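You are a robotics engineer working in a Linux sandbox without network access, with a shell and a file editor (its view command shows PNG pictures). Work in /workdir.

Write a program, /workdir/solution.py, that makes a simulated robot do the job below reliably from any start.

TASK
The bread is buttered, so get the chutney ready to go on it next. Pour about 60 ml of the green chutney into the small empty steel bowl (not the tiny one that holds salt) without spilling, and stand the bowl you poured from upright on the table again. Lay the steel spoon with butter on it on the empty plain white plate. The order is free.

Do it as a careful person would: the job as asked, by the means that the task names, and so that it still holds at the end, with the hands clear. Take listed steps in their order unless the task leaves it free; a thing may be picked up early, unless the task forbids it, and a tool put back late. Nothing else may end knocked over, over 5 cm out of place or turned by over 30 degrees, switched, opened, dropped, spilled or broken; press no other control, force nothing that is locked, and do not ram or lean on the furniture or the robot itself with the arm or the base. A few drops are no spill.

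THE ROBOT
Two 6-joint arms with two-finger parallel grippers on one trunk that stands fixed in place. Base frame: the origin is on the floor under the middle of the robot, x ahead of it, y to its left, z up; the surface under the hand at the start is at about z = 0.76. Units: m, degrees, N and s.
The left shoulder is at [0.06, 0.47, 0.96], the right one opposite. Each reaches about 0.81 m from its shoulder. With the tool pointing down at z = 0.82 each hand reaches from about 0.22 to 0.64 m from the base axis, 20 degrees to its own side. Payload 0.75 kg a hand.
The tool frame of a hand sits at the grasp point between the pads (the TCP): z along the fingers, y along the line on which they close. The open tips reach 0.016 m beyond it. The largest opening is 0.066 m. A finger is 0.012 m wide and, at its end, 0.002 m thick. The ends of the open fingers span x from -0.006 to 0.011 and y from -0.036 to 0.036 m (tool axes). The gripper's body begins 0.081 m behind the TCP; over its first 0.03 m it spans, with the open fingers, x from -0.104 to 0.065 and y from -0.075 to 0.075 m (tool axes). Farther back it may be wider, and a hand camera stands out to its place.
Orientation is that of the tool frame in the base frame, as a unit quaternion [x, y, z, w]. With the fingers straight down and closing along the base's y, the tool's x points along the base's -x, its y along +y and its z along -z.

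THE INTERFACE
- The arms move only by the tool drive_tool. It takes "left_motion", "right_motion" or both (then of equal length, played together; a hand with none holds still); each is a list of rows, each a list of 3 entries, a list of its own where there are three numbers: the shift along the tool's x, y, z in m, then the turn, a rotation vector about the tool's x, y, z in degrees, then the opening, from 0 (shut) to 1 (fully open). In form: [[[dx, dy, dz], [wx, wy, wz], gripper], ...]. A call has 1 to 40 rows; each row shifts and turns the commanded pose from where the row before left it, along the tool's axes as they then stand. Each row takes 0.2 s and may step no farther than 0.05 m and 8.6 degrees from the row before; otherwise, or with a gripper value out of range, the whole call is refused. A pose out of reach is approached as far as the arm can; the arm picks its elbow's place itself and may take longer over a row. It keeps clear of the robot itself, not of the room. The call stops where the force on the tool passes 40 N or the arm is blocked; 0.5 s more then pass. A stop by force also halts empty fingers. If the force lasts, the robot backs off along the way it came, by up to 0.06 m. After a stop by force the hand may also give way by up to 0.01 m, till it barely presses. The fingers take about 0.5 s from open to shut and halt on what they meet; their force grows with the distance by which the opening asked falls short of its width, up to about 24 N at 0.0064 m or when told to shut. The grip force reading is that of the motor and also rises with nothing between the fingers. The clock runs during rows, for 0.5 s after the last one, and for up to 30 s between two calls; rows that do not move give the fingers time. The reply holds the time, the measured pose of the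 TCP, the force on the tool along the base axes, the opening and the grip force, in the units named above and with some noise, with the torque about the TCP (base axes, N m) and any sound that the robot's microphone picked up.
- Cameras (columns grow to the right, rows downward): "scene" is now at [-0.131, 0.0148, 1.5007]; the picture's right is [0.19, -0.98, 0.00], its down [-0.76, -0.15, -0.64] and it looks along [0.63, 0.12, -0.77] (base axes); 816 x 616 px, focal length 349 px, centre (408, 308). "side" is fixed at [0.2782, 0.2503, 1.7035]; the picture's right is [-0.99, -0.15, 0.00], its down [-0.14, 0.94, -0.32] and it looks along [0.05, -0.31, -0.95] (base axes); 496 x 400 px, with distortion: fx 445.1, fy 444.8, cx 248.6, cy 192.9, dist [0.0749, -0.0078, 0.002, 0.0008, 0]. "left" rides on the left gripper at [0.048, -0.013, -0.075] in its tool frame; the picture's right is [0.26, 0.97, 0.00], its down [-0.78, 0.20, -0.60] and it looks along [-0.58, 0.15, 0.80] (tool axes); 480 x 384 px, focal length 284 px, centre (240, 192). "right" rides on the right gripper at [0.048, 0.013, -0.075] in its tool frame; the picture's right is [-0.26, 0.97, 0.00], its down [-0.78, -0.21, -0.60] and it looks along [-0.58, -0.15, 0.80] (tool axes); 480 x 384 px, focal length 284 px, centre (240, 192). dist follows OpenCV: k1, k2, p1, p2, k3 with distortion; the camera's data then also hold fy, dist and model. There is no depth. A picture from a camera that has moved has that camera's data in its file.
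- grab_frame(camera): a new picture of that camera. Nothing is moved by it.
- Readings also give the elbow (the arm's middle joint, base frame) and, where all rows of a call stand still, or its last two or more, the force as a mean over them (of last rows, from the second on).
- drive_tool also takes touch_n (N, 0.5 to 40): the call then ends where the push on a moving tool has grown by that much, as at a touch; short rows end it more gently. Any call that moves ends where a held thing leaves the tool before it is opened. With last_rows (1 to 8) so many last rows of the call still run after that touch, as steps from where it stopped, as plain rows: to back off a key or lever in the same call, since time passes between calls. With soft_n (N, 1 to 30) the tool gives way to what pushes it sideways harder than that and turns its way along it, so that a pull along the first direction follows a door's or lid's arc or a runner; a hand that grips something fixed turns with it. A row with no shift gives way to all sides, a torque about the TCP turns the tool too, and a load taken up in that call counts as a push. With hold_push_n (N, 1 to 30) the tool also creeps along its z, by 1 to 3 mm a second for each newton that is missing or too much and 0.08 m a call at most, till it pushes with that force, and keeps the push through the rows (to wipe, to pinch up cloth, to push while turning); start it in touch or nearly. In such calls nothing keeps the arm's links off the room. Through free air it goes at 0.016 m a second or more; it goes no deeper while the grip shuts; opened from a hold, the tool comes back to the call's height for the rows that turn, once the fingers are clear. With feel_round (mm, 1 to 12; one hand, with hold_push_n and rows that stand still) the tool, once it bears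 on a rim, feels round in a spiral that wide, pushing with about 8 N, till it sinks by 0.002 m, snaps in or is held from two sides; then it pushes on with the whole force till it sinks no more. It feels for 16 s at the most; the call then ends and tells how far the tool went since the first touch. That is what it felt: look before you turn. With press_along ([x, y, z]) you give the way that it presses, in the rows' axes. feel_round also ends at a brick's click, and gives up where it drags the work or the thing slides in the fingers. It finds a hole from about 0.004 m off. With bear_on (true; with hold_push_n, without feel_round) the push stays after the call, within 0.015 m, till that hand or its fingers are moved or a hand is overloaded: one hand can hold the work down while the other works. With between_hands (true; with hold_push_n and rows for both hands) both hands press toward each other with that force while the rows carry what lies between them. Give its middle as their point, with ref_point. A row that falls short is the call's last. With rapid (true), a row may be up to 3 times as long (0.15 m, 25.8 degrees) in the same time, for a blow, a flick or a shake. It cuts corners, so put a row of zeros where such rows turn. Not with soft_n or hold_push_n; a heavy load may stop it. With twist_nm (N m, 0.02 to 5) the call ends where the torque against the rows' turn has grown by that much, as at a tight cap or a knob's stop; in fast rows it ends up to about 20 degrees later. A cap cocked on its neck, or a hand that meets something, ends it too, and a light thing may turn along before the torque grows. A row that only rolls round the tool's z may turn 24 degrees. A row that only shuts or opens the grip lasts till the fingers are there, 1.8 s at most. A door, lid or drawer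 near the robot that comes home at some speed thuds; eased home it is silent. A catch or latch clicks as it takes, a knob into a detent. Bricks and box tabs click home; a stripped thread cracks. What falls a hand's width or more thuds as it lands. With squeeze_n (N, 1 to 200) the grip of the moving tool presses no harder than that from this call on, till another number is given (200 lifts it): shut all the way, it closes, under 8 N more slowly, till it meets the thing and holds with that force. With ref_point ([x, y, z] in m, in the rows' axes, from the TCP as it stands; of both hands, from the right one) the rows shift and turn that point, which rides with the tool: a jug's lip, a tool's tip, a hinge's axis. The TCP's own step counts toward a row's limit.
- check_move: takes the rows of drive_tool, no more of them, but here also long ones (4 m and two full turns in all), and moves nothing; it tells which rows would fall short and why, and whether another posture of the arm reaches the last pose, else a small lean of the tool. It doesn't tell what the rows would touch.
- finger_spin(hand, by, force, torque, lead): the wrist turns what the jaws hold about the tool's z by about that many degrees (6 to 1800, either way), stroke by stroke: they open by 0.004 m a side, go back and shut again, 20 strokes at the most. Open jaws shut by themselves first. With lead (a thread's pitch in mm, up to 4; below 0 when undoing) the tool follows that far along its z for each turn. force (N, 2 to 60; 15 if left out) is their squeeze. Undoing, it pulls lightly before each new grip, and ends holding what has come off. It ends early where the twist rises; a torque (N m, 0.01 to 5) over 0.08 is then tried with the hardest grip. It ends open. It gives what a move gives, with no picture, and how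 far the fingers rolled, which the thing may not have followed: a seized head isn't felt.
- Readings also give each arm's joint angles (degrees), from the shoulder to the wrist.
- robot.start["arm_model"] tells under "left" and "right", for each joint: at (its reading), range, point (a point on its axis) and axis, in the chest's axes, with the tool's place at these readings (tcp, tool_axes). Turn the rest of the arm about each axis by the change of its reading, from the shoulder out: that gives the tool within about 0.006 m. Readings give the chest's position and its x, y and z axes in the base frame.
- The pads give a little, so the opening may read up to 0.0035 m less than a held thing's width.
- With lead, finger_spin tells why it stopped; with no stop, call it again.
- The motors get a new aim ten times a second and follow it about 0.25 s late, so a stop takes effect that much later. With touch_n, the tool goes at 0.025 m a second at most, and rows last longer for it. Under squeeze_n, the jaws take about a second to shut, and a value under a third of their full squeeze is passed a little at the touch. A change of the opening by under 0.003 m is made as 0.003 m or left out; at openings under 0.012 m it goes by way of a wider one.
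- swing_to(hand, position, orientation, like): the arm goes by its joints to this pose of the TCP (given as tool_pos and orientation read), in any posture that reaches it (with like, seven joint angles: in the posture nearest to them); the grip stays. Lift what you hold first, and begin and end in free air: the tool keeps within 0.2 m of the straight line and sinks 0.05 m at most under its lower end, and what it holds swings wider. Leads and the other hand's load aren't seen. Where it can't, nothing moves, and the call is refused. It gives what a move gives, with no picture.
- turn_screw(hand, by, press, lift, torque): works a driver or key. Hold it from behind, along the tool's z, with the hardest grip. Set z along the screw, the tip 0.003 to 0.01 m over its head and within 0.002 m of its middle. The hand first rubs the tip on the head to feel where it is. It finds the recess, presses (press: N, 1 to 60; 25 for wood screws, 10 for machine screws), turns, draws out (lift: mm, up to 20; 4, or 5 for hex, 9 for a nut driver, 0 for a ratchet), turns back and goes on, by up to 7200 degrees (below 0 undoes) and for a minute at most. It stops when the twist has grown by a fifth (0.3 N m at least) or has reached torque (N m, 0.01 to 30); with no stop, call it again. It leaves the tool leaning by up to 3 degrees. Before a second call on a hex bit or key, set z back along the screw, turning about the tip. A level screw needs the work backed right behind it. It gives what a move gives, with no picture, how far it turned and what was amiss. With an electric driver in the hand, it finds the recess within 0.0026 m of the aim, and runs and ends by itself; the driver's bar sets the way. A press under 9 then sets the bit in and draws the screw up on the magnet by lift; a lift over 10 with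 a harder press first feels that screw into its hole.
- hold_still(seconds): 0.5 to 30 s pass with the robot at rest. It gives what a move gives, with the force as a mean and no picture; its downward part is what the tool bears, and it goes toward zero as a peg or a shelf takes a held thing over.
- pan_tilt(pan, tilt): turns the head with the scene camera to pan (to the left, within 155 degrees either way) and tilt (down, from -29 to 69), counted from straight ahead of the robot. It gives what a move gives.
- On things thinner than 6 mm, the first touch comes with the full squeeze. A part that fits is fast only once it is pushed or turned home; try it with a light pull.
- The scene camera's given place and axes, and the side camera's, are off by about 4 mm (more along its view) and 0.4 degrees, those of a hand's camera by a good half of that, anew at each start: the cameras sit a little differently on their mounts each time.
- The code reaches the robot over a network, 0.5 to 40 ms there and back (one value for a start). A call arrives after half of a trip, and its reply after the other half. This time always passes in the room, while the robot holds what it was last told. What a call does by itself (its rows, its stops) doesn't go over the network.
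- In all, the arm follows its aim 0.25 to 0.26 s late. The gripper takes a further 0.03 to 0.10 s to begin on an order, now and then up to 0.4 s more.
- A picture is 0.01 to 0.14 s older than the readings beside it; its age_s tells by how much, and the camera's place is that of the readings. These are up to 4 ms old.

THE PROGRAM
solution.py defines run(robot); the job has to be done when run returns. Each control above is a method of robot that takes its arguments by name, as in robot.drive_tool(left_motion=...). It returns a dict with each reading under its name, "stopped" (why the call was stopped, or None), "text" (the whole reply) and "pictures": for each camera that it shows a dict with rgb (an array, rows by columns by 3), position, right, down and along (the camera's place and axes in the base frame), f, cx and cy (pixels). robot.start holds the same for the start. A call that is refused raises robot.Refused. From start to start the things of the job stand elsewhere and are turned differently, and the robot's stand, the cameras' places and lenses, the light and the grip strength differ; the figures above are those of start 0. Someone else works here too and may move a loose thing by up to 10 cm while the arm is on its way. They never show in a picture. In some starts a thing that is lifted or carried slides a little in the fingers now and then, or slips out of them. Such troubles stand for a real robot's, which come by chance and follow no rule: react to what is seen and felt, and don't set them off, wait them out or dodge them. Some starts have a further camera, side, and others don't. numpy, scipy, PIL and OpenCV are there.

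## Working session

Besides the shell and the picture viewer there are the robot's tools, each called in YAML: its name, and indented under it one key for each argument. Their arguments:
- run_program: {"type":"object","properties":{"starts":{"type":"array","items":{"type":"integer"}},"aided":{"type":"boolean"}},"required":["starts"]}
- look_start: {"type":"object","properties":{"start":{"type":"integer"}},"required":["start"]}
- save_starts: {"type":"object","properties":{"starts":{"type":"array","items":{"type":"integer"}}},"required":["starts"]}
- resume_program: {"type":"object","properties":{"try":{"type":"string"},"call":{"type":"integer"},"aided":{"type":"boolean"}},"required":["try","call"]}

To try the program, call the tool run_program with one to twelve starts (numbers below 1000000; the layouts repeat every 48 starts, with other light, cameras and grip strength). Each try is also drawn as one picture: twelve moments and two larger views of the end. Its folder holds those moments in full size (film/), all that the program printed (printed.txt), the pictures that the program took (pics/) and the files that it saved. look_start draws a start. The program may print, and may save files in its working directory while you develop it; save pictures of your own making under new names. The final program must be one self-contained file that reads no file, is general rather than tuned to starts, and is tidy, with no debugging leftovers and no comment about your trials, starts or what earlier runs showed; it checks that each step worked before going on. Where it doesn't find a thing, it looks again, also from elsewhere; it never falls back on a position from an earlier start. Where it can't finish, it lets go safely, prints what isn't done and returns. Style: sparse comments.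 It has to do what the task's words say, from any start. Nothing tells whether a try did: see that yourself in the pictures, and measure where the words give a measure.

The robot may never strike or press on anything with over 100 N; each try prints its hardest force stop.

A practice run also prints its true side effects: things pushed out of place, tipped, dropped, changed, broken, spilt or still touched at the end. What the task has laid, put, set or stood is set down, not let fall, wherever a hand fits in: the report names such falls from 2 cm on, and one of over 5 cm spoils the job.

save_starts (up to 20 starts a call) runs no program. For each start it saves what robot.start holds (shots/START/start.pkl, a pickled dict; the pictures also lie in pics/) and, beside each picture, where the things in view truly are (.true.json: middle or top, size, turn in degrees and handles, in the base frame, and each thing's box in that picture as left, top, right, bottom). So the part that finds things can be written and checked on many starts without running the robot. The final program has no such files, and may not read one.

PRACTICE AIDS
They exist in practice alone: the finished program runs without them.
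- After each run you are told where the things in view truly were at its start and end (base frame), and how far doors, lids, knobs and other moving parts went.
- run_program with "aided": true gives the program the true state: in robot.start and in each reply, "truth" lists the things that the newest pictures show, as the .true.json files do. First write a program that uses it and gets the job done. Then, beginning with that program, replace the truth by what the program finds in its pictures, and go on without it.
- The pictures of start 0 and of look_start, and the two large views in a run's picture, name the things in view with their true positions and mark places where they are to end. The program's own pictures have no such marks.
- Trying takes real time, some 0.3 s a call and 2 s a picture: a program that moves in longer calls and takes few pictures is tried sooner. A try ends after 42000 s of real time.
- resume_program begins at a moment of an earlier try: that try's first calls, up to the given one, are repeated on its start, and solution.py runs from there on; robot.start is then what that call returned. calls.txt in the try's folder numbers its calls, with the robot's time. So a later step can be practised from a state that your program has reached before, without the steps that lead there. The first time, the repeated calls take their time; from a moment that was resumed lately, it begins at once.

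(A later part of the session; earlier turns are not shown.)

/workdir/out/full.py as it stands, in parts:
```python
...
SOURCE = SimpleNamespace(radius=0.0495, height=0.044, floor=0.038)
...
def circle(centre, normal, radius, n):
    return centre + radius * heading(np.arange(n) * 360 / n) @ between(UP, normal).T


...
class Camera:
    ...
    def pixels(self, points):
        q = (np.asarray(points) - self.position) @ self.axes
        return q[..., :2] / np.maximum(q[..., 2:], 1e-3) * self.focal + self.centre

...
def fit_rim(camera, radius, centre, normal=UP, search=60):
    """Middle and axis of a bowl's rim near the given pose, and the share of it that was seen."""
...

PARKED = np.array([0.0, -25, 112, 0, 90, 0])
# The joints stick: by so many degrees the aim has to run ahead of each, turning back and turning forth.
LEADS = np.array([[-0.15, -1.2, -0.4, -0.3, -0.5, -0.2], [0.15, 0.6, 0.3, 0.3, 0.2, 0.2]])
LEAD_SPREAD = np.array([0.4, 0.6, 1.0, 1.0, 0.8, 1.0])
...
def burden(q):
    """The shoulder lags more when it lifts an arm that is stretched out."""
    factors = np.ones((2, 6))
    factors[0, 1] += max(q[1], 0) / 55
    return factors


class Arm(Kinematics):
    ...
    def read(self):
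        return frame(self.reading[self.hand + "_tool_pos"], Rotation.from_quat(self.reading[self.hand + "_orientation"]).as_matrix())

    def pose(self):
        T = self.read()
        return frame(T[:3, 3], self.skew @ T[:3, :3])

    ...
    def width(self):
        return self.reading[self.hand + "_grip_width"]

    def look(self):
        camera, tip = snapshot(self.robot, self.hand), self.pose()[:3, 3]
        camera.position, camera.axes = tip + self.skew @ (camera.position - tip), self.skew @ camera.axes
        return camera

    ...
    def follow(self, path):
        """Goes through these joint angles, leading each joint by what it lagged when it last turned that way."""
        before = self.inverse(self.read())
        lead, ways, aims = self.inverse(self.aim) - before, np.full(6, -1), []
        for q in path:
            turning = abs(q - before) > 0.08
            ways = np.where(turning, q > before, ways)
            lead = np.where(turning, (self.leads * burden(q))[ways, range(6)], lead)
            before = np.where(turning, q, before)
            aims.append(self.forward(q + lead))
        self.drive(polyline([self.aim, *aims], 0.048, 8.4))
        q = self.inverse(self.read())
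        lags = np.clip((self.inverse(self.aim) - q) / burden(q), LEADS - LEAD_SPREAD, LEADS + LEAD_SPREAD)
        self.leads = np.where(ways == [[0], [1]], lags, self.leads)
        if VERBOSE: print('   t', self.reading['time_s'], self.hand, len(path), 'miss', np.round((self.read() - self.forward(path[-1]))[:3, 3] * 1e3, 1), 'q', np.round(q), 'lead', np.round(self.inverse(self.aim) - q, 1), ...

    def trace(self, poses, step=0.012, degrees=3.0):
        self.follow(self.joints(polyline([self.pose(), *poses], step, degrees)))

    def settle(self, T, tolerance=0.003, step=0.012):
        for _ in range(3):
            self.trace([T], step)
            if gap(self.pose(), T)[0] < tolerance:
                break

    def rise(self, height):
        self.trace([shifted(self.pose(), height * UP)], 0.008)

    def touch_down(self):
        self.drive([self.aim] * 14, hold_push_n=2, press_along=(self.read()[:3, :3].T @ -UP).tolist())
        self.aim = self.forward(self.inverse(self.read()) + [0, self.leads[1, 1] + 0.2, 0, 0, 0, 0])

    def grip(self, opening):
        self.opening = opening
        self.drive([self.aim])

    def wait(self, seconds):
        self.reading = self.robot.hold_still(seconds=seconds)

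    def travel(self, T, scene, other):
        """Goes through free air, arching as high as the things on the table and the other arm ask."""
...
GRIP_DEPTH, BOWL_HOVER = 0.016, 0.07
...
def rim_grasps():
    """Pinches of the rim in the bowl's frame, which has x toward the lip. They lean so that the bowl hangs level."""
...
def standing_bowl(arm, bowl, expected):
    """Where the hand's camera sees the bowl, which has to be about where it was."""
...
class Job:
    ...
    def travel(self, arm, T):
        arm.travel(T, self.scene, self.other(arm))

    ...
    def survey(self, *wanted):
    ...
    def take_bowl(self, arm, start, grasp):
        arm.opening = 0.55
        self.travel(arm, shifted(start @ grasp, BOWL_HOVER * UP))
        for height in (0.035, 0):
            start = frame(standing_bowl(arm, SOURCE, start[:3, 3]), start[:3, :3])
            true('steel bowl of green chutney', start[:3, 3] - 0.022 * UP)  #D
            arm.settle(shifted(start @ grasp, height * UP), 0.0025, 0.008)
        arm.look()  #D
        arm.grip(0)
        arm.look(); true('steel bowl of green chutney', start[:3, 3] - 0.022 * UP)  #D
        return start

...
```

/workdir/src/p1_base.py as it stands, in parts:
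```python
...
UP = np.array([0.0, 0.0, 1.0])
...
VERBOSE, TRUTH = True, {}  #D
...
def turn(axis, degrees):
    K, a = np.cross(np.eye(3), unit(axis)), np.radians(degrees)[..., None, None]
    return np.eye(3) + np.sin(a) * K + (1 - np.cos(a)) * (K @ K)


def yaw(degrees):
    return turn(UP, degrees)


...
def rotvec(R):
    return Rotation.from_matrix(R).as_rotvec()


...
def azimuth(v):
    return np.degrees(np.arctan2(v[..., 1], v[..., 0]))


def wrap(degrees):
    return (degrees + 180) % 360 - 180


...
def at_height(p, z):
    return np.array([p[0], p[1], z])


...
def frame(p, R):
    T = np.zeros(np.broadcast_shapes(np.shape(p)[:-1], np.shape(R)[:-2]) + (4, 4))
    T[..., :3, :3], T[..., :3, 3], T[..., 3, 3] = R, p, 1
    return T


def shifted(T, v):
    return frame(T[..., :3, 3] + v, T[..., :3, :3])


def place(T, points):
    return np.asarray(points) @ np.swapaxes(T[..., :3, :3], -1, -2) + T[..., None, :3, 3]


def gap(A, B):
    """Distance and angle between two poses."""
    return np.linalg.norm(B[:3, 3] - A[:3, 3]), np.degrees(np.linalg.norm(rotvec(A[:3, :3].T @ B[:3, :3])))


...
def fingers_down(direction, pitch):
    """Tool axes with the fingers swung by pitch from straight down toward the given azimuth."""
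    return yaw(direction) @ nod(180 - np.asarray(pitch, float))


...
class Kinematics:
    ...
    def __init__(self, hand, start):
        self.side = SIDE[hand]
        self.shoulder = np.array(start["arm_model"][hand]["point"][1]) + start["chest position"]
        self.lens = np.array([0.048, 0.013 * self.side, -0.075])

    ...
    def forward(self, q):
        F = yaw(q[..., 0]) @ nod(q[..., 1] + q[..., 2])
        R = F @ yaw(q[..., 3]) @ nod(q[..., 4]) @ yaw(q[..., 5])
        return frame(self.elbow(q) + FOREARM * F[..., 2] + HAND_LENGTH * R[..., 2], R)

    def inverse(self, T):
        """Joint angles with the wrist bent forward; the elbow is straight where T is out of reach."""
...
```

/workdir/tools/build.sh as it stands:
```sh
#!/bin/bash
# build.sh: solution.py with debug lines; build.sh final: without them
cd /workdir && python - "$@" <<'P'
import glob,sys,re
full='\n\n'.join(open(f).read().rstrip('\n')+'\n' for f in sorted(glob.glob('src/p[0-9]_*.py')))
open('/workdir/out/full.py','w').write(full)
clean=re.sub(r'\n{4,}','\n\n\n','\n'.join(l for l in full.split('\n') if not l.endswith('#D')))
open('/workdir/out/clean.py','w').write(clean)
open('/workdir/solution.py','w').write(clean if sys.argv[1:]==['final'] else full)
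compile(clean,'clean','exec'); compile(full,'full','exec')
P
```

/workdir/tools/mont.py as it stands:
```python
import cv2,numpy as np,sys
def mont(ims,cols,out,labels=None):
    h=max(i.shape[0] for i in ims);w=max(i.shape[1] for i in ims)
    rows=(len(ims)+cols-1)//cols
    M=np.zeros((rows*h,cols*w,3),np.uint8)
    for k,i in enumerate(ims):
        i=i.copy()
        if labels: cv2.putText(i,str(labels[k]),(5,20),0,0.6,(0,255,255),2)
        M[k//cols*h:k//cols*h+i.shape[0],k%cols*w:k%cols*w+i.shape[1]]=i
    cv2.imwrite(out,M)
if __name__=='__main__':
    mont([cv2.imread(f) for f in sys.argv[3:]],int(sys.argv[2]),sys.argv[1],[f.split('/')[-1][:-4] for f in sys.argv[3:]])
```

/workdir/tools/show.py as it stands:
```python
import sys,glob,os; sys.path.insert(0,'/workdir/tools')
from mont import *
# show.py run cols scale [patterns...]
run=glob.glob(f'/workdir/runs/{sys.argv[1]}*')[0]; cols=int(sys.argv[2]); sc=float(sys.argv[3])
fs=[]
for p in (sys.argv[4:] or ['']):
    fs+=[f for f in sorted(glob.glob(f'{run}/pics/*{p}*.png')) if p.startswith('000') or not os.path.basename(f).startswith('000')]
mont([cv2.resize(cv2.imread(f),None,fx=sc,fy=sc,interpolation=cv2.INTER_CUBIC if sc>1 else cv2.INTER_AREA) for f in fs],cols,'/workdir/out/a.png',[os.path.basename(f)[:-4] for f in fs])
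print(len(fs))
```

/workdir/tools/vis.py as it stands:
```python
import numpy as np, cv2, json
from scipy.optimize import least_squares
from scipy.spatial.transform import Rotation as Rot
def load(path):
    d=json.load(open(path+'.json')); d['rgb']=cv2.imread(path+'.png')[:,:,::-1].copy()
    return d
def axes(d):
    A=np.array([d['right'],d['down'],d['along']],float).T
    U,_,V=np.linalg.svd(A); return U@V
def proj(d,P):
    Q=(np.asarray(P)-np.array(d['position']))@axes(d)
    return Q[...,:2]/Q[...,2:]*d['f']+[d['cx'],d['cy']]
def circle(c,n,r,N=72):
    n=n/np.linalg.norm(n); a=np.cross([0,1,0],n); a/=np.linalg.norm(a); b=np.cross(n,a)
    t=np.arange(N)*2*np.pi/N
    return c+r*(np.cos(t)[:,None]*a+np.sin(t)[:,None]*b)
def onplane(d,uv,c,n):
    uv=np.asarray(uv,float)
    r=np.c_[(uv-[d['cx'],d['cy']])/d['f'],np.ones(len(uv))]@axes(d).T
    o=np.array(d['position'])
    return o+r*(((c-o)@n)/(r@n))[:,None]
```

```bash
cd /workdir && cut -c1-210 runs/015_start0/printed.txt | head -120; ls runs/015_start0 runs/015_start0/pics | grep -v json | tr '\n' ' '
```

```text
   t 4.6 right 20 miss [ 0.4 -0.7  1.2] q [ -1. -25. 112.   1.  90.  -1.] lead [ 0.6 -0.9  0.2 -0.7 -0.1  0.7] F 14 w 0.0659
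   t 9.5 left 22 miss [1.1 0.7 0.8] q [  1. -25. 112.  -1.  89.   1.] lead [-1.  -0.9  0.2  1.2  0.1 -0.8] F 13 w 0.0659
round 0.0495 0.9 [ 0.484 -0.188  0.804]
round 0.0388 0.92 [0.548 0.004 0.796]
round 0.0993 0.63 [0.358 0.17  0.78 ]
spoon score 0.94 [ 0.302 -0.228  0.769] 80
spoon score 1.05 [ 0.303 -0.223  0.769] 76.0
   true steel butter spoon [0.303, -0.231, 0.766] tilt 5 yaw 77.0 [0. 8. 3.]
   true side plate [0.36, 0.165, 0.77] tilt 0 yaw -90.0 [-2.  5. 10.]
spoon plan right -2.1 grasp [-0.038   0.      0.0089] [ 0.5    0.    -0.866] [-0.866  0.    -0.5  ] rest [0.3488 0.1478 0.782 ] 70
   t 17.0 right 19 miss [2.9 0.8 1.5] q [  28.    3.  144.   63.   25. -103.] lead [ 0.6  0.5  0.7 -0.1 -0.6  0.7] F 7 w 0.0429
spoon score 0.74 [ 0.302 -0.236  0.769] 82.0
aside -0.0061 along -0.0129
   t 18.4 right 3 miss [-1.8 -0.3 -0.5] q [  28.    9.  144.   75.   23. -117.] lead [ 0.   0.6  0.3 -0.6 -0.3  0.5] F 4 w 0.0429
spoon score 0.85 [ 0.306  -0.2295  0.769 ] 80.0
aside -0.0009 along -0.0056
   t 19.5 right 2 miss [-1.8  0.3  0.6] q [  27.   12.  144.   81.   22. -125.] lead [-0.2  0.9 -0.6  0.1 -0.3 -0.5] F 12 w 0.0429
   t 26.1 right 7 miss [2.  1.2 1.2] q [  27.    2.  143.   59.   26. -101.] lead [-0.1 -0.8 -0.4 -0.9  0.5  1. ] F 11 w 0.0127
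   t 30.5 right 19 miss [-1.4 -3.7 -8.1] q [64. 50. 56.  2. 49. -7.] lead [ 0.2  0.7 -1.3  0.6  0.7  0.3] F 28 w 0.0127
round 0.0993 0.48 [0.354 0.17  0.78 ]
   true steel butter spoon [0.34, 0.153, 0.834] tilt 5 yaw 71.0 [  8.8  -5.2 -52. ]
   t 31.6 right 3 miss [ 5.  -2.2 -1.9] q [64. 54. 57.  3. 44. -8.] lead [-0.   0.4  0.6  1.4 -0.4 -0.6] F 5 w 0.0127
   t 32.4 right 1 miss [-0.1 -1.4 -5.5] q [64. 54. 57.  3. 43. -8.] lead [ 0.2 -2.   0.4  1.7 -0.2 -0.6] F 25 w 0.0127
   t 33.1 right 1 miss [0.  1.3 0.6] q [64. 54. 56.  4. 44. -9.] lead [ 0.1 -2.2 -0.7  1.4  0.4 -0.3] F 10 w 0.0127
   t 39.5 right 8 miss [-2.8  2.9  3.9] q [64. 50. 53.  5. 48. -9.] lead [-0.  -2.  -0.5 -0.5  0.4  0.4] F 10 w 0.0327
   t 46.0 right 30 miss [ 2.  -1.9 -5. ] q [ -2. -25. 113.   2.  89.  -2.] lead [ 1.8 -1.5 -0.2 -2.1  1.3  2.6] F 13 w 0.0657
round 0.0495 0.9 [ 0.484 -0.188  0.804]
round 0.0388 0.92 [0.548 0.004 0.796]
round 0.0993 0.67 [0.356 0.17  0.78 ]
spoon score 0.84 [0.35  0.172 0.769] 70
spoon score 0.87 [0.343 0.173 0.778] 72.0
   true steel butter spoon [0.346, 0.169, 0.779] tilt 6 yaw 72.0 [-3.  4. -1.]
   true side plate [0.36, 0.165, 0.77] tilt 0 yaw -90.0 [-4.  5. 10.]
round 0.0495 0.89 [ 0.484 -0.188  0.804]
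round 0.0388 0.92 [0.548 0.004 0.796]
round 0.0993 0.67 [0.356 0.17  0.78 ]
spoon score 0.84 [0.35  0.172 0.769] 70
spoon score 0.87 [0.343 0.173 0.778] 72.0
   true steel bowl of green chutney [0.489, -0.192, 0.782] tilt 0 yaw -155.0 [-5.  4. 22.]
   true small steel dip bowl [0.553, 0.001, 0.778] tilt 0 yaw -32.0 [-5.  3. 18.]
chutney plan right -4.7 dir 150 [-2.8 -0.9 -1.   0.  35. ]
   t 57.2 left 24 miss [-2.  -1.7  2.3] q [-24.  34.  81. -70.  60.  -5.] lead [-0.   0.7 -0.4 -0.1 -0.3  0.4] F 18 w 0.0659
   t 58.5 left 4 miss [-1.6 -2.1  0.2] q [-24.  38.  83. -73.  58.   0.] lead [-0.1  0.6  0.3  0.3 -0.6  0.3] F 7 w 0.0659
bowl left 0.0388 [0.5604 0.0054 0.8002] [-0.0092  0.0297  0.9995] 0.95 expected [0.548 0.004 0.796]
   t 63.0 right 19 miss [-1.3  6.6  2.7] q [ 20.  24. 102.  47.  34. -39.] lead [ 0.2  0.2 -0.4 -2.2 -1.1  1.8] F 16 w 0.0367
bowl right 0.0495 [ 0.4868 -0.1924  0.8026] [0.0141 0.0244 0.9996] 0.37 expected [ 0.484 -0.188  0.804]
   true steel bowl of green chutney [0.489, -0.192, 0.782] tilt 0 yaw -155.0 [-1.1  1.4 -1. ]
   t 64.7 right 6 miss [1.  4.4 1.7] q [ 20.  28. 101.  46.  32. -41.] lead [ 0.1 -0.   0.2 -2.3 -1.5  1.8] F 16 w 0.0367
   t 65.5 right 1 miss [4.1 3.7 5.1] q [ 20.  28. 101.  46.  31. -41.] lead [-0.1 -2.1  0.3 -2.1 -0.9  1.6] F 11 w 0.0367
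   t 66.2 right 1 miss [-2.   5.4  3.2] q [ 20.  28. 101.  46.  33. -40.] lead [-0.3 -0.   0.9 -2.2 -0.5  1.5] F 4 w 0.0367
bowl right 0.0495 [ 0.4862 -0.1917  0.8026] [-0.0093 -0.0012  1.    ] 0.42 expected [ 0.4879 -0.1906  0.803 ]
   true steel bowl of green chutney [0.489, -0.192, 0.782] tilt 0 yaw -155.0 [-3.2  0.2 -1.2]
   t 67.8 right 5 miss [1.8 1.2 1.7] q [ 20.  32. 103.  54.  27. -50.] lead [-0.2 -0.1  1.2 -1.8 -1.1  1.2] F 6 w 0.0367
   t 68.5 right 1 miss [ 0.4  1.3 -0.7] q [ 20.  32. 103.  54.  27. -50.] lead [ 0.2 -0.3  1.2 -2.6 -1.1  2. ] F 5 w 0.0367
   true steel bowl of green chutney [0.489, -0.188, 0.787] tilt 9 yaw -158.0 [-3.2 -3.8 -6.2]
   t 71.0 right 5 miss [-3.7  1.5 -5.9] q [ 20.  30. 104.  50.  29. -46.] lead [ 0.1 -2.8 -0.2 -2.8 -0.7  2.5] F 12 w 0.004
   t 75.6 right 20 miss [0.8 2.2 0.6] q [34. 44. 66. 11. 36. 16.] lead [ 0.2 -0.2  0.1 -2.  -0.3  1.8] F 26 w 0.004
   t 78.4 right 11 miss [-2.6  3.2 -3.5] q [ 39.  46.  62. -21.  30.  37.] lead [ 0.1 -0.   0.6 -2.6  0.   1.9] F 9 w 0.004
dip 0.93 [ 1.1 -1.1 -1.3] tilt 20 held 0.26 [-8.7 35.4 36.7] 26.0 offset [0. 0. 0.]
   true tilt 19 lip [10.5 -6.6 77.7] seen lip [17.5 11.2 88.7] wanted [-3.5 15.4 60. ]
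   ML 0.0
   t 81.0 right 5 miss [-0.1  1.7  1.9] q [ 42.  47.  63. -42.  30.  52.] lead [ 0.1  0.1  0.7 -2.2  0.3  1.4] F 7 w 0.004
dip 0.96 [ 0.8 -0.7 -0.7] tilt 30 held 0.29 [-7.5 30.1 29.4] 33.7 offset [0. 0. 0.]
   true tilt 27 lip [ 11.  -13.3  73.1] seen lip [10.4  3.4 78.9] wanted [-5.8  7.7 50.7]
   ML 0.0
   t 84.7 right 10 miss [-0.6  4.1  0. ] q [ 45.  48.  64. -64.  31.  68.] lead [ 0.1  0.   0.8 -1.2  0.7  0.4] F 2 w 0.004
dip 0.95 [ 0.5 -0.4 -0.1] tilt 40 held 0.3 [-14.6  27.   29.4] 47.7 offset [0. 0. 0.]
   true tilt 35 lip [ 16.4 -22.4  60.6] seen lip [ 16.5 -15.6  64.9] wanted [-8.  -0.  41.3]
   ML 0.0
   t 86.8 right 3 miss [ 0.9 -0.8  6. ] q [ 46.  48.  66. -71.  33.  73.] lead [ 0.2 -2.7  0.3 -0.4  1.  -0.4] F 28 w 0.004
dip 0.97 [ 0.2 -0.1  0.3] tilt 43.0 held 0.29 [-8.6 24.7 21. ] 42.8 offset [0. 0. 0.]
   true tilt 38 lip [ 13.8 -18.9  64.9] seen lip [10.  -6.3 67.1] wanted [-8.  -0.  38.5]
   ML 0.0
   t 91.0 right 3 miss [0.3 1.1 2.7] q [ 47.  49.  66. -75.  34.  75.] lead [ 0.2  0.1  0.9 -1.6  0.8  0.9] F 4 w 0.004
dip 0.97 [ 0.4 -0.   0.2] tilt 46.0 held 0.26 [-15.6  28.1  23.8] 47.4 offset [0. 0. 0.]
   true tilt 41 lip [ 15.8 -19.6  55.1] seen lip [ 18.7 -11.7  60.5] wanted [-8.  -0.  35.7]
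   ML 0.0
   t 95.3 right 3 miss [ 0.3  0.6 -0.3] q [ 48.  49.  67. -82.  36.  80.] lead [ 0.2 -0.1  1.1 -1.4  0.8  1. ] F 7 w 0.004
dip 0.95 [ 0.4 -0.1  0. ] tilt 49.0 held 0.47 [-7.4 23.3 13. ] 41.4 offset [0. 0. 0.]
   true tilt 43 lip [ 16.9 -18.6  47.3] seen lip [13.  -3.1 48.4] wanted [-8.  -0.  32.9]
   ML 0.0
   t 99.5 right 3 miss [-0.6  0.8  0.2] q [ 48.  49.  68. -87.  37.  85.] lead [ 0.2  0.1  0.8 -0.8  1.2  0. ] F 6 w 0.004
dip 0.87 [ 0.4 -0.   0.2] tilt 52.0 held 0.43 [-7.9 23.2 12.7] 44.2 offset [0. 0. 0.]
   true tilt 46 lip [ 19.5 -18.9  45.7] seen lip [14.9 -4.6 47. ] wanted [-8.  -0.  30.8]
   ML 0.0
   t 103.8 right 3 miss [-0.4  1.6  0.3] q [ 49.  50.  68. -90.  39.  86.] lead [ 0.1  0.   1.3 -1.5  1.   0.8] F 6 w 0.004
dip 0.77 [ 0.4 -0.1  0.3] tilt 55.0 held 0.39 [-11.8  26.7  11.6] 41.0 offset [0. 0. 0.]
   true tilt 49 lip [ 19.8 -19.2  42.1] seen lip [22.7 -1.9 47.3] wanted [-8. -0. 29.]
level strength 0.022 depth 0.0196 slope -2 seen 1.0
   ML None
   t 108.0 right 3 miss [ 0.2 -0.6 -0.6] q [ 50.  50.  70. -96.  41.  90.] lead [ 0.2  0.2  0.8 -0.5  1.3 -0.3] F 6 w 0.004
dip 0.74 [ 0.4 -0.1  0.4] tilt 58.0 held 0.34 [-13.5  27.7  10.9] 43.7 offset [0. 0. 0.]
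   true tilt 52 lip [ 18.9 -17.9  38.5] seen lip [23.3 -0.6 44. ] wanted [-8.  -0.  27.2]
level strength 0.095 depth 0.0316 slope -2 seen 1.0
   ML 0.0
   t 112.1 right 3 miss [-1.1  0.1 -0.4] q [ 51.  51.  70. -98.  44.  90.] lead [ 0.1  0.2  0.7 -0.9  0.8  0.1] F 4 w 0.004
dip 0.72 [ 0.5 -0.2  0.2] tilt 61.0 held 0.31 [-11.5  26.2   9.1] 43.0 offset [0. 0. 0.]
   true tilt 55 lip [ 20.6 -17.2  36.1] seen lip [24.8  0.1 42.4] wanted [-8.  -0.  25.7]
level strength 0.1 depth 0.0316 slope 0 seen 1.0
   ML 0.0
   t 116.3 right 3 miss [-0.2  1.1  0.7] q [  51.   51.   70. -102.   46.   92.] lead [ 0.1  0.3  0.7 -0.5  1.1 -0.3] F 7 w 0.004
dip 0.72 [ 0.4 -0.2  0.6] tilt 64.0 held 0.31 [-11.3  24.9   9.1] 48.3 offset [0. 0. 0.]
   true tilt 58 lip [ 22.3 -18.8  34.7] seen lip [24.4 -4.2 41.1] wanted [-8.  -0.  24.9]
level strength 0.146 depth 0.0268 slope -6 seen 1.0
   ML 9.200935661381887
   t 120.6 right 3 miss [ 0.1 -1.3 -2.5] q [  52.   52.   70. -104.   48.   93.] lead [ 0.1  0.2  0.7 -1.3  1.1  0.4] F 9 w 0.004
dip 0.68 [ 0.5 -0.2  0.8] tilt 67.0 held 0.33 [-10.1  23.8   8. ] 50.0 offset [0. 0. 0.]
   true tilt 60 lip [ 21.1 -16.6  31.1] seen lip [23.1 -4.4 36.3] wanted [-8.  -0.  24.1]
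level strength 0.083 depth 0.0284 slope -3 seen 1.0
   ML 4.49404366296792
   t 124.8 right 3 miss [ 0.8  0.1 -0.5] q [  53.   53.   71. -108.   50.   94.] lead [ 0.2  0.1  0.9 -1.4  1.3  0.5] F 9 w 0.004
dip 0.69 [ 0.4 -0.   1.1] tilt 70.0 held 0.33 [-7.8 21.4  6.3] 53.2 offset [0. 0. 0.]
   true tilt 63 lip [ 21.7 -18.7  31.9] seen lip [20.9 -7.5 35.6] wanted [-8.  -0.  23.3]
level strength 0.083 depth 0.0292 slope 1 seen 1.0
   ML 2.220617433062237
   t 129.0 right 3 miss [-0.1  2.1  1.8] q [  53.   53.   70. -110.   53.   95.] lead [ 0.1  0.1  1.2 -1.3  1.1  0.5] F 6 w 0.0038
dip 0.67 [ 0.5 -0.2  0.7] tilt 73.0 held 0.3 [-12.4  25.    9.8] 59.0 offset [0. 0. 0.]
   true tilt 66 lip [ 23.9 -19.8  31.7] seen lip [26.1 -8.6 38.4] wanted [-8.  -0.  22.5]
level strength 0.092 depth 0.0268 slope -2 seen 1.0
   ML 9.200935661381887
runs/015_start0: calls.txt film film.png log.pkl pics printed.txt solution.py  runs/015_start0/pics: 000_left.png 000_right.png 000_scene.png 000_side.png 005_scene.png 008_right.png 010_right.png 018_scene.png 029_scene.png 031_scene.png 035_left.png 038_right.png 042_right.png 046_right.png 048_right.png 054_left.png 058_left.png 061_left.png 065_left.png 069_left.png 072_left.png 076_left.png 080_left.png 083_left.png 087_left.png 090_left.png 094_left.png 097_left.png 101_left.png 104_left.png 108_left.png 112_left.png 124_scene.png 
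```

View /workdir/runs/015_start0/film.png

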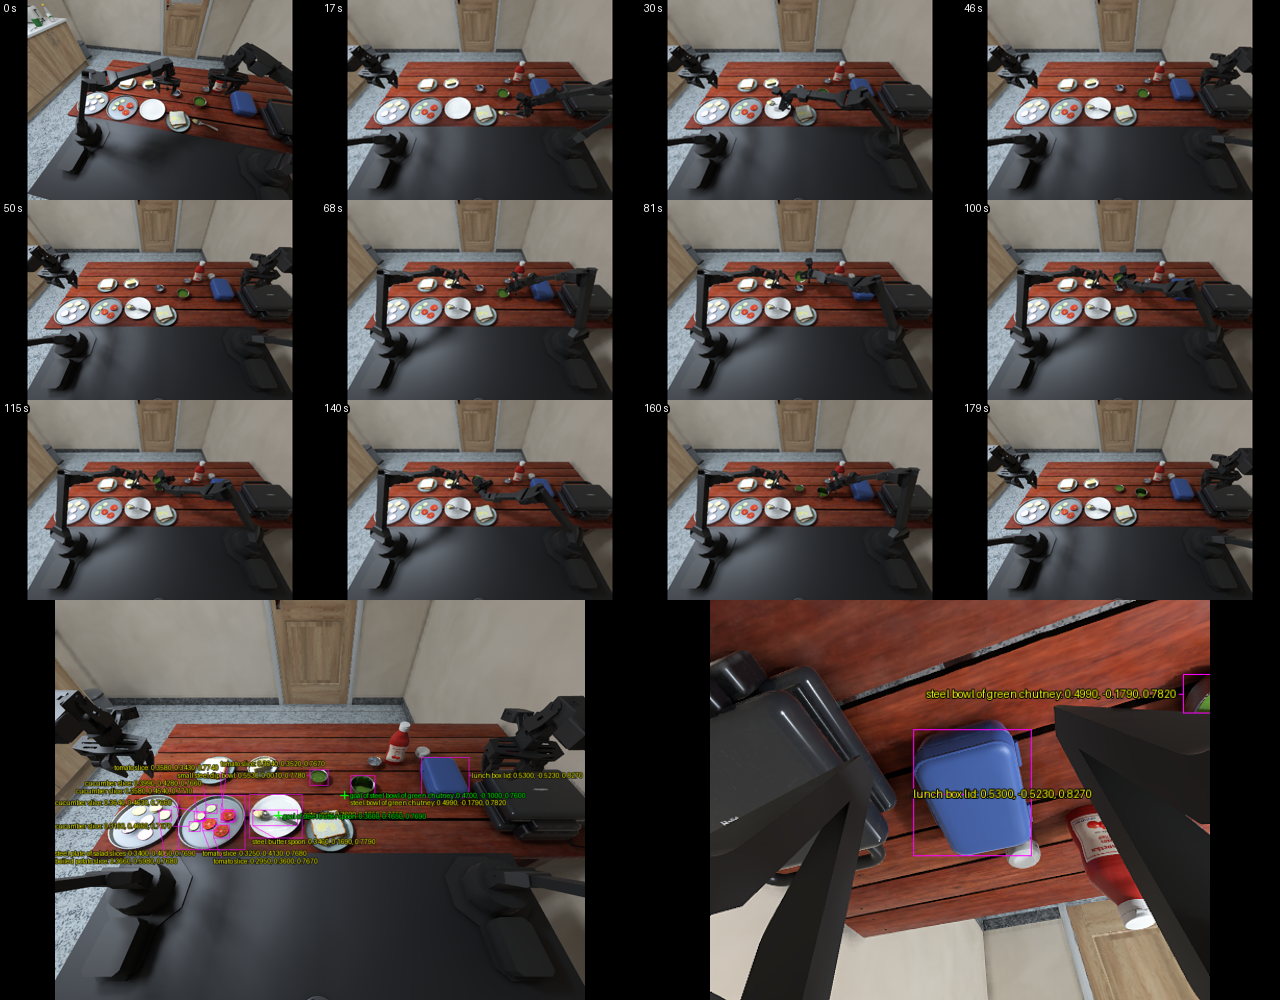

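```bash
cd /workdir && python tools/show.py 015 4 1.0 038_right 042_right 046_right 048_right 035_left 054_left 061_left 069_left 083_left 097_left 108_left 112_left
```

```text
12
```

View /workdir/out/a.png

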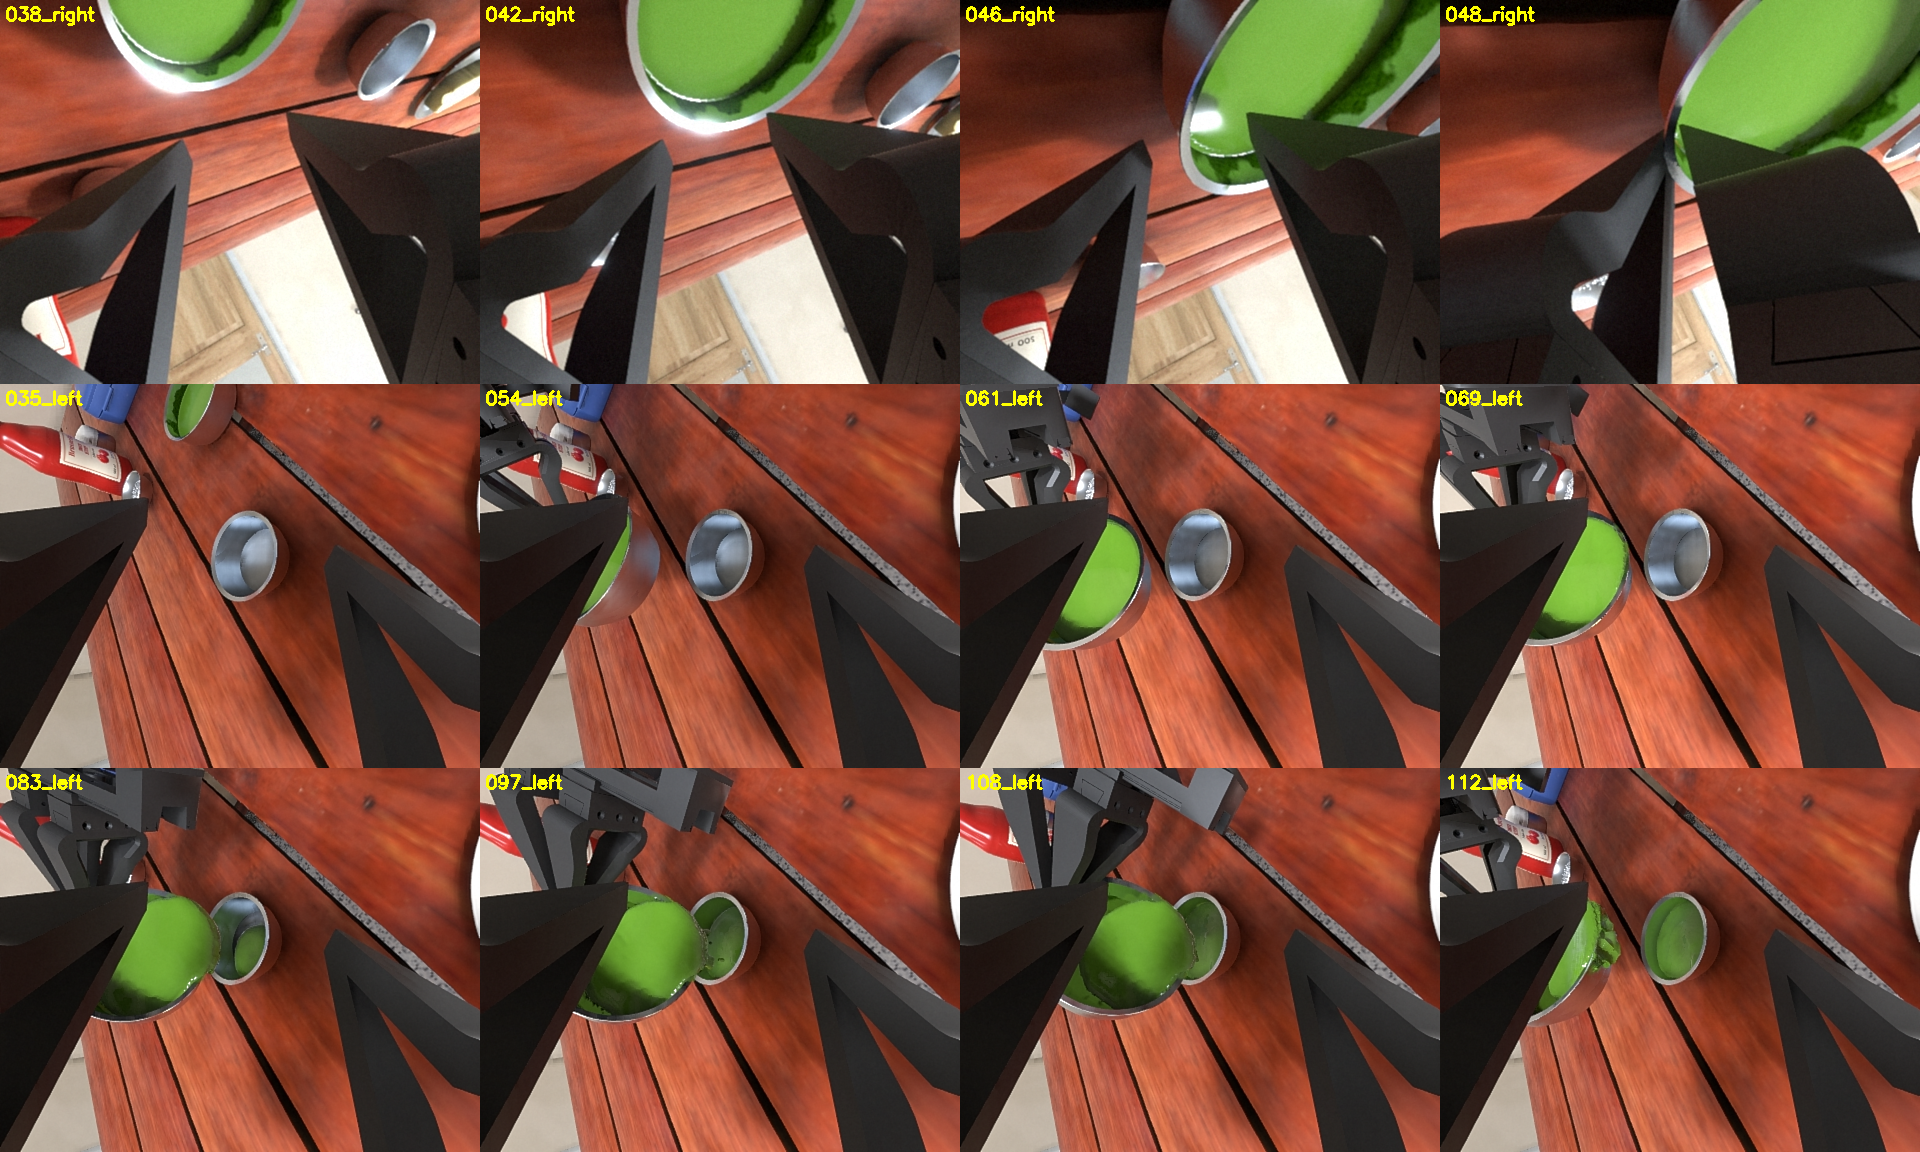

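```bash
cd /workdir
cat > tools/t_inhand.py <<'E'
import sys,glob; sys.path[:0]=['/workdir/tools','/workdir/out']
from full import *
from vis import load
from mont import mont
def toolcam(f):
    d=load(f); sd=1 if 'right' in f else -1
    d.update(position=[.048,.013*sd,-.075],right=[-.26*sd,.97,0],down=[-.78,-.21*sd,-.6],along=[-.58,-.15*sd,.8])
    return Camera(d)
ims=[]
for f,g in [('/workdir/runs/015_start0/pics/046_right',35),('/workdir/runs/015_start0/pics/048_right',35)]:
    c=toolcam(f); B=np.linalg.inv(rim_grasps()[0][g])
    ce,n,sh=fit_rim(c,SOURCE.radius,B[:3,3],B[:3,2],search=40)
    print(B[:3,3],B[:3,2],'->',ce,n,sh,'in bowl frame',(ce-B[:3,3])@B[:3,:3],np.degrees(n@B[:3,:3]))
    im=c.rgb.astype(np.uint8)[:,:,::-1].copy()
    for uv in c.pixels(circle(B[:3,3],B[:3,2],SOURCE.radius,120)): cv2.circle(im,tuple(np.round(uv).astype(int)),1,(255,0,0),-1)
    for uv in c.pixels(circle(ce,n,SOURCE.radius,120)): cv2.circle(im,tuple(np.round(uv).astype(int)),1,(0,255,255),-1)
    ims.append(cv2.resize(im,None,fx=1.5,fy=1.5))
mont(ims,2,'/workdir/out/a.png',['a','b'])
E
python tools/t_inhand.py
```

```text
[0.0106 0.0442 0.0122] [-0.4698  0.342  -0.8138] -> [0.0099 0.0436 0.0127] [-0.4574  0.3188 -0.8302] 0.35 in bowl frame [-0.001  -0.0002 -0.0003] [-0.227   1.7625 57.2682]
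[0.0106 0.0442 0.0122] [-0.4698  0.342  -0.8138] -> [-0.0039  0.0393  0.0389] [-0.3263  0.4129 -0.8503] 0.15 in bowl frame [-0.0178 -0.0189 -0.0166] [ 9.031   2.5194 56.5235]
```

View /workdir/out/a.png

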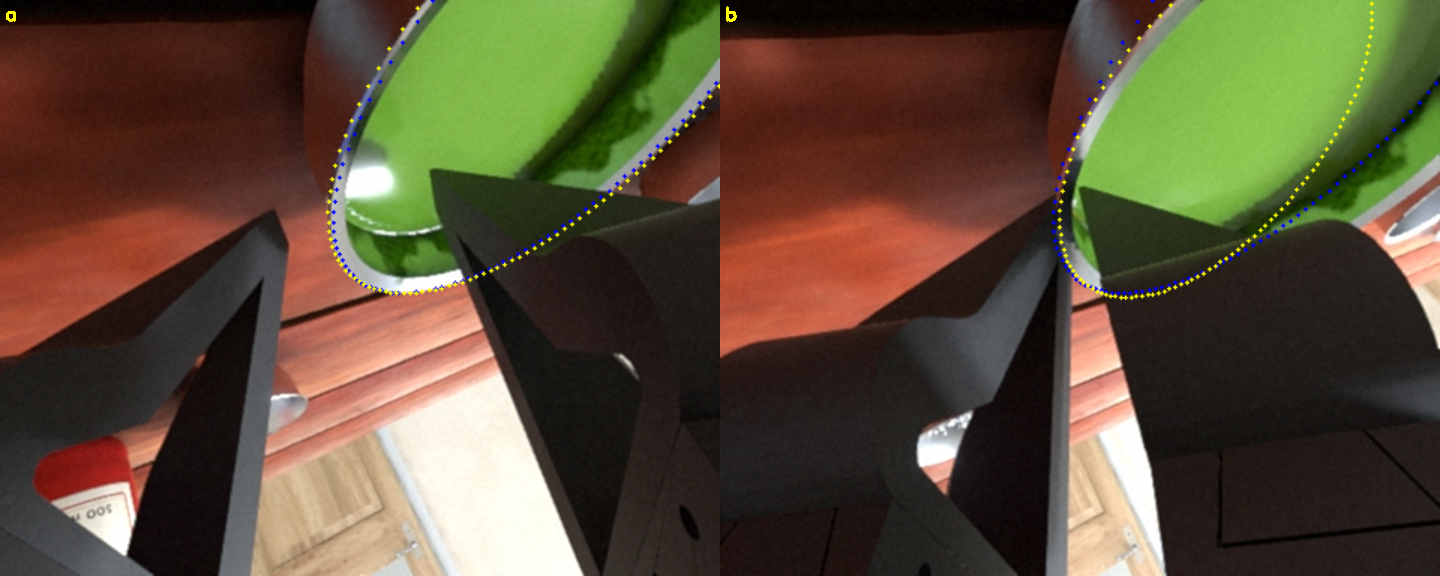

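```bash
cd /workdir && python - <<'E'
p='src/p3_arm.py'; s=open(p).read()
s=s.replace('''            aims.append(self.forward(q + lead))
''','''            aims.append(self.forward(np.clip(q + lead, *JOINT_LIMITS)))
''')
s=s.replace('''        lags = np.clip((self.inverse(self.aim) - q) / burden(q), LEADS - LEAD_SPREAD, LEADS + LEAD_SPREAD)
        self.leads = np.where(ways == [[0], [1]], lags, self.leads)
''','''        lag = np.clip(self.inverse(self.aim) - q, LEADS[0] * burden(q)[0] - LEAD_SPREAD, LEADS[1] + LEAD_SPREAD)
        if VERBOSE and abs(self.inverse(self.aim) - q - lag).max() > 0.3: print('   resync', np.round(self.inverse(self.aim) - q - lag, 1))  #D
        self.aim = self.forward(q + lag)
        self.leads = np.where(ways == [[0], [1]], np.clip(lag / burden(q), LEADS - LEAD_SPREAD, LEADS + LEAD_SPREAD), self.leads)
''')
s=s.replace('''        self.aim = self.forward(self.inverse(self.read()) + [0, self.leads[1, 1] + 0.2, 0, 0, 0, 0])
''','''        self.aim = frame(at_height(self.aim[:3, 3], self.read()[2, 3] - 0.007), self.aim[:3, :3])
''')
s=s.replace('''PARKED = np.array([0.0, -25, 112, 0, 90, 0])
''','''PARKED = np.array([0.0, -25, 112, 0, 90, 0])
JOINT_LIMITS = np.array([[-150, -90, 20, -175, 1, -175], [150, 70, 175, 175, 125, 175]])
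''')
s=s.replace('''    def rise(self, height):
        self.trace([shifted(self.pose(), height * UP)], 0.008)
''','''    def rise(self, height):
        self.trace([shifted(self.pose(), height * UP)], 0.008)

    def withdraw(self, distance):
        self.trace([withdrawn(self.pose(), distance)], 0.008)
''')
open(p,'w').write(s)
p='src/p1_base.py'; s=open(p).read()
s=s.replace('''def place(T, points):''','''def withdrawn(T, distance):
    return shifted(T, -distance * T[..., :3, 2])


def place(T, points):''')
open(p,'w').write(s)
p='src/p5_job.py'; s=open(p).read()
s=s.replace('self.travel(arm, shifted(start @ grasp, BOWL_HOVER * UP))','self.travel(arm, withdrawn(start @ grasp, BOWL_HOVER))')
s=s.replace('arm.settle(shifted(start @ grasp, height * UP), 0.0025, 0.008)','arm.settle(withdrawn(start @ grasp, height), 0.0025 if height == 0 else 0.006, 0.008)')
open(p,'w').write(s)
import pickle
st=pickle.load(open('shots/0/start.pkl','rb')); print(st['arm_model']['right']['range'],st['arm_model']['left']['range'])
E
cat > src/e11.py <<'E'
def pinch(pitch,lean,side,depth,k=0.6):
    R = turn([1, 0, 0], -side * lean) @ fingers_down(0, pitch)
    tip, inside = R @ [0.006, 0, 0.016], R[:, 2] * depth / -R[2, 2]
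    return frame([k * inside[0] - tip[0], side * 0.047 + inside[1] - tip[1], -depth - tip[2]], R)
def run(robot):
    global VERBOSE
    VERBOSE=False
    job=Job(robot); S=job.survey('source','dip'); arm=job.arms[0]; N='steel bowl of green chutney'
    for pitch,lean,side,depth,k in [(15,14,-1,.016,.6),(30,14,-1,.016,.6),(30,20,-1,.016,.6),(30,28,-1,.016,.6),(30,20,-1,.02,.6),(30,20,-1,.016,.2),(30,20,-1,.016,1.),(30,20,1,.016,.6),(15,14,1,.016,.6),(15,20,1,.016,.6),(0,14,1,.016,.6)]:
        g=pinch(pitch,lean,side,depth,k); c=np.array(TRUTH[N]['centre'])+.022*UP
        start=frame(c,yaw(azimuth(c-arm.shoulder)))
        arm.opening=.55
        T=withdrawn(start@g,BOWL_HOVER)
        if gap(arm.pose(),T)[0]>.2: job.travel(arm,T)
        else: arm.trace([T],.02,5)
        for h in (.035,0):
            start=frame(standing_bowl(arm,SOURCE,start[:3,3]),start[:3,:3])
            arm.settle(withdrawn(start@g,h),.0025 if h==0 else .006,.008)
        t0=dict(TRUTH[N]); P0=arm.pose(); miss=(P0-start@g)[:3,3]@start[:3,:3]
        arm.grip(0); arm.rise(.03); arm.wait(1); arm.look(); t1=TRUTH[N]; P1=arm.pose()
        d=(np.array(t1['centre'])-t0['centre']-(P1-P0)[:3,3])@start[:3,:3]
        print((pitch,lean,side,depth,k),'miss',np.round(miss*1e3,1),'w',arm.width(),'shift',np.round(d*1e3,1),'tilt',t1['tilt'],'yaw',wrap(t1['yaw']-t0['yaw']),'toolturn',np.round(np.degrees(rotvec(P1[:3,:3]@P0[:3,:3].T))@start[:3,:3],1))
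        arm.settle(shifted(P0,.012*UP),.005); arm.touch_down(); arm.grip(.5); arm.withdraw(.06); arm.look()
E
bash tools/build.sh; cat out/full.py src/e11.py > solution.py
```

```text
[[-175.0, 175.0], [-104.0, 70.0], [0.0, 0.0], [2.0, 178.0], [-175.0, 175.0], [-105.0, 126.0], [-175.0, 175.0]] [[-175.0, 175.0], [-104.0, 70.0], [0.0, 0.0], [2.0, 178.0], [-175.0, 175.0], [-105.0, 126.0], [-175.0, 175.0]]
```

run_program:
  starts: [0]
  aided: true

```text
start 0: the program ran to its end; ended at 195 s after 172 calls; force stops 0; side effects: something was spilt; picture: runs/016_start0/film.png
truly, at the start (base frame, m): steel bowl of green chutney middle [0.489, -0.192, 0.782], turned -155.0 degrees; small steel dip bowl middle [0.553, 0.001, 0.778], turned -32.0 degrees; plank table top [0.47, -0.1, 0.76], turned -90.0 degrees; steel butter spoon middle [0.303, -0.231, 0.766], turned 77.0 degrees; side plate middle [0.36, 0.165, 0.77], turned -90.0 degrees; butter-smeared bread slice middle [0.312, -0.033, 0.786]; bread slice middle [0.298, -0.038, 0.773]; speckled side plate middle [0.296, -0.041, 0.769], turned -90.0 degrees; tomato slice middle [0.358, 0.343, 0.774], turned -15.0 degrees; tomato slice middle [0.364, 0.352, 0.767], turned -7.0 degrees; tomato slice middle [0.295, 0.36, 0.767], turned 33.0 degrees; block of soft butter middle [0.635, 0.261, 0.777]; steel plate of salad slices middle [0.34, 0.405, 0.769], turned -90.0 degrees; tomato slice middle [0.325, 0.413, 0.768], turned 171.0 degrees; steel butter dish middle [0.635, 0.26, 0.767], turned -90.0 degrees; cucumber slice middle [0.399, 0.428, 0.766], turned 156.0 degrees
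truly, at the end (base frame, m): steel bowl of green chutney middle [0.503, -0.148, 0.782], turned -140.0 degrees; small steel dip bowl middle [0.553, 0.001, 0.778], turned -32.0 degrees; plank table top [0.47, -0.1, 0.76], turned -90.0 degrees; steel butter spoon middle [0.303, -0.231, 0.766], turned 77.0 degrees; side plate middle [0.36, 0.165, 0.77], turned -90.0 degrees; butter-smeared bread slice middle [0.312, -0.033, 0.786]; bread slice middle [0.298, -0.038, 0.773]; speckled side plate middle [0.296, -0.041, 0.769], turned -90.0 degrees; tiny steel salt bowl middle [0.652, -0.255, 0.774], turned -90.0 degrees; cucumber slice middle [0.316, 0.466, 0.767], turned 151.0 degrees; cucumber slice middle [0.358, 0.454, 0.771], turned 170.0 degrees; tomato slice middle [0.325, 0.413, 0.768], turned 171.0 degrees; cucumber slice middle [0.364, 0.463, 0.766], turned -95.0 degrees; steel plate of salad slices middle [0.34, 0.405, 0.769], turned -90.0 degrees; tomato ketchup bottle middle [0.675, -0.35, 0.858], turned -98.0 degrees; tomato slice middle [0.295, 0.36, 0.767], turned 33.0 degrees
truly, parts that move: lunch box lid turns from 0 (shut) to 105 (open) degrees: -0 at the start, -0 to -0 on the way, -0 at the end; sandwich press lid turns from 0 (shut) to 100 (open) degrees: -0 at the start, -0 to -0 on the way, -0 at the end; tomato ketchup bottle flip lid turns from 0 (shut) to 150 (open) degrees: -0 at the start, -0 to -0 on the way, -0 at the end; dial turns from 0 (shut) to 355 (open) degrees: 0 at the start, 0 to 0 on the way, 0 at the end
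(15, 14, -1, 0.016, 0.6) miss [ 2.5 -0.   0.4] w 0.0047 shift [5.  0.6 3.7] tilt 5 yaw -7.0 toolturn [ 0.3  0.5 -0. ]
(30, 14, -1, 0.016, 0.6) miss [-1.5 -1.3 -1.3] w 0.0044 shift [-1.6  1.   3.6] tilt 4 yaw 1.0 toolturn [-0.2 -0.5  0.6]
(30, 20, -1, 0.016, 0.6) miss [ 0.3 -1.4  0.5] w 0.0046 shift [2.8 1.7 8.8] tilt 10 yaw -2.0 toolturn [-0.4  0.2  0.4]
(30, 28, -1, 0.016, 0.6) miss [ 0.9  1.2 -0.2] w 0.0044 shift [ 1.8  5.4 17.8] tilt 20 yaw -1.0 toolturn [-0.4  0.7  0.8]
(30, 20, -1, 0.02, 0.6) miss [ 0.7  1.2 -0.9] w 0.004 shift [ 1.   3.2 11.5] tilt 13 yaw -2.0 toolturn [-0.5  0.7  1. ]
(30, 20, -1, 0.016, 0.2) miss [ 0.5  0.4 -0.8] w 0.0044 shift [-3.1  3.7 11.3] tilt 13 yaw 5.0 toolturn [0.1 0.8 0.7]
(30, 20, -1, 0.016, 1.0) miss [-0.7  0.  -1.2] w 0.004 shift [3.3 3.1 9.3] tilt 10 yaw -4.0 toolturn [-0.3 -0.4  0.5]
(30, 20, 1, 0.016, 0.6) miss [ 0.7  1.3 -0.8] w 0.0038 shift [ 4.2 -1.6 10.3] tilt 13 yaw 5.0 toolturn [-0.1  0.4  0.4]
(15, 14, 1, 0.016, 0.6) miss [-0.3  0.3 -0.2] w 0.0044 shift [ 1.6 -0.5  4.7] tilt 6 yaw 3.0 toolturn [-0.   0.2 -0.7]
(15, 20, 1, 0.016, 0.6) miss [ 1.9 -1.3  0.4] w 0.004 shift [ 5.6 -5.3 10.3] tilt 13 yaw 8.0 toolturn [0.3 0.4 0.2]
(0, 14, 1, 0.016, 0.6) miss [3.7 0.1 6.1] w 0.0053 shift [ 3.   0.2 -6.2] tilt 7 yaw 5.0 toolturn [ 0.5 -0.2  0.3]
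```

```bash
cd /workdir && python - <<'E'
import glob,cv2,sys
sys.path.insert(0,'tools')
from mont import mont
fs=[f for f in sorted(glob.glob('runs/016_start0/pics/*right.png')) if '000_' not in f]
print(len(fs))
sel=[fs[i] for i in range(len(fs)) if i%4 in (2,3)]
mont([cv2.resize(cv2.imread(f),None,fx=.66,fy=.66,interpolation=cv2.INTER_AREA) for f in sel],6,'out/a.png',[f[-13:-4] for f in sel])
E
```

```text
45
```

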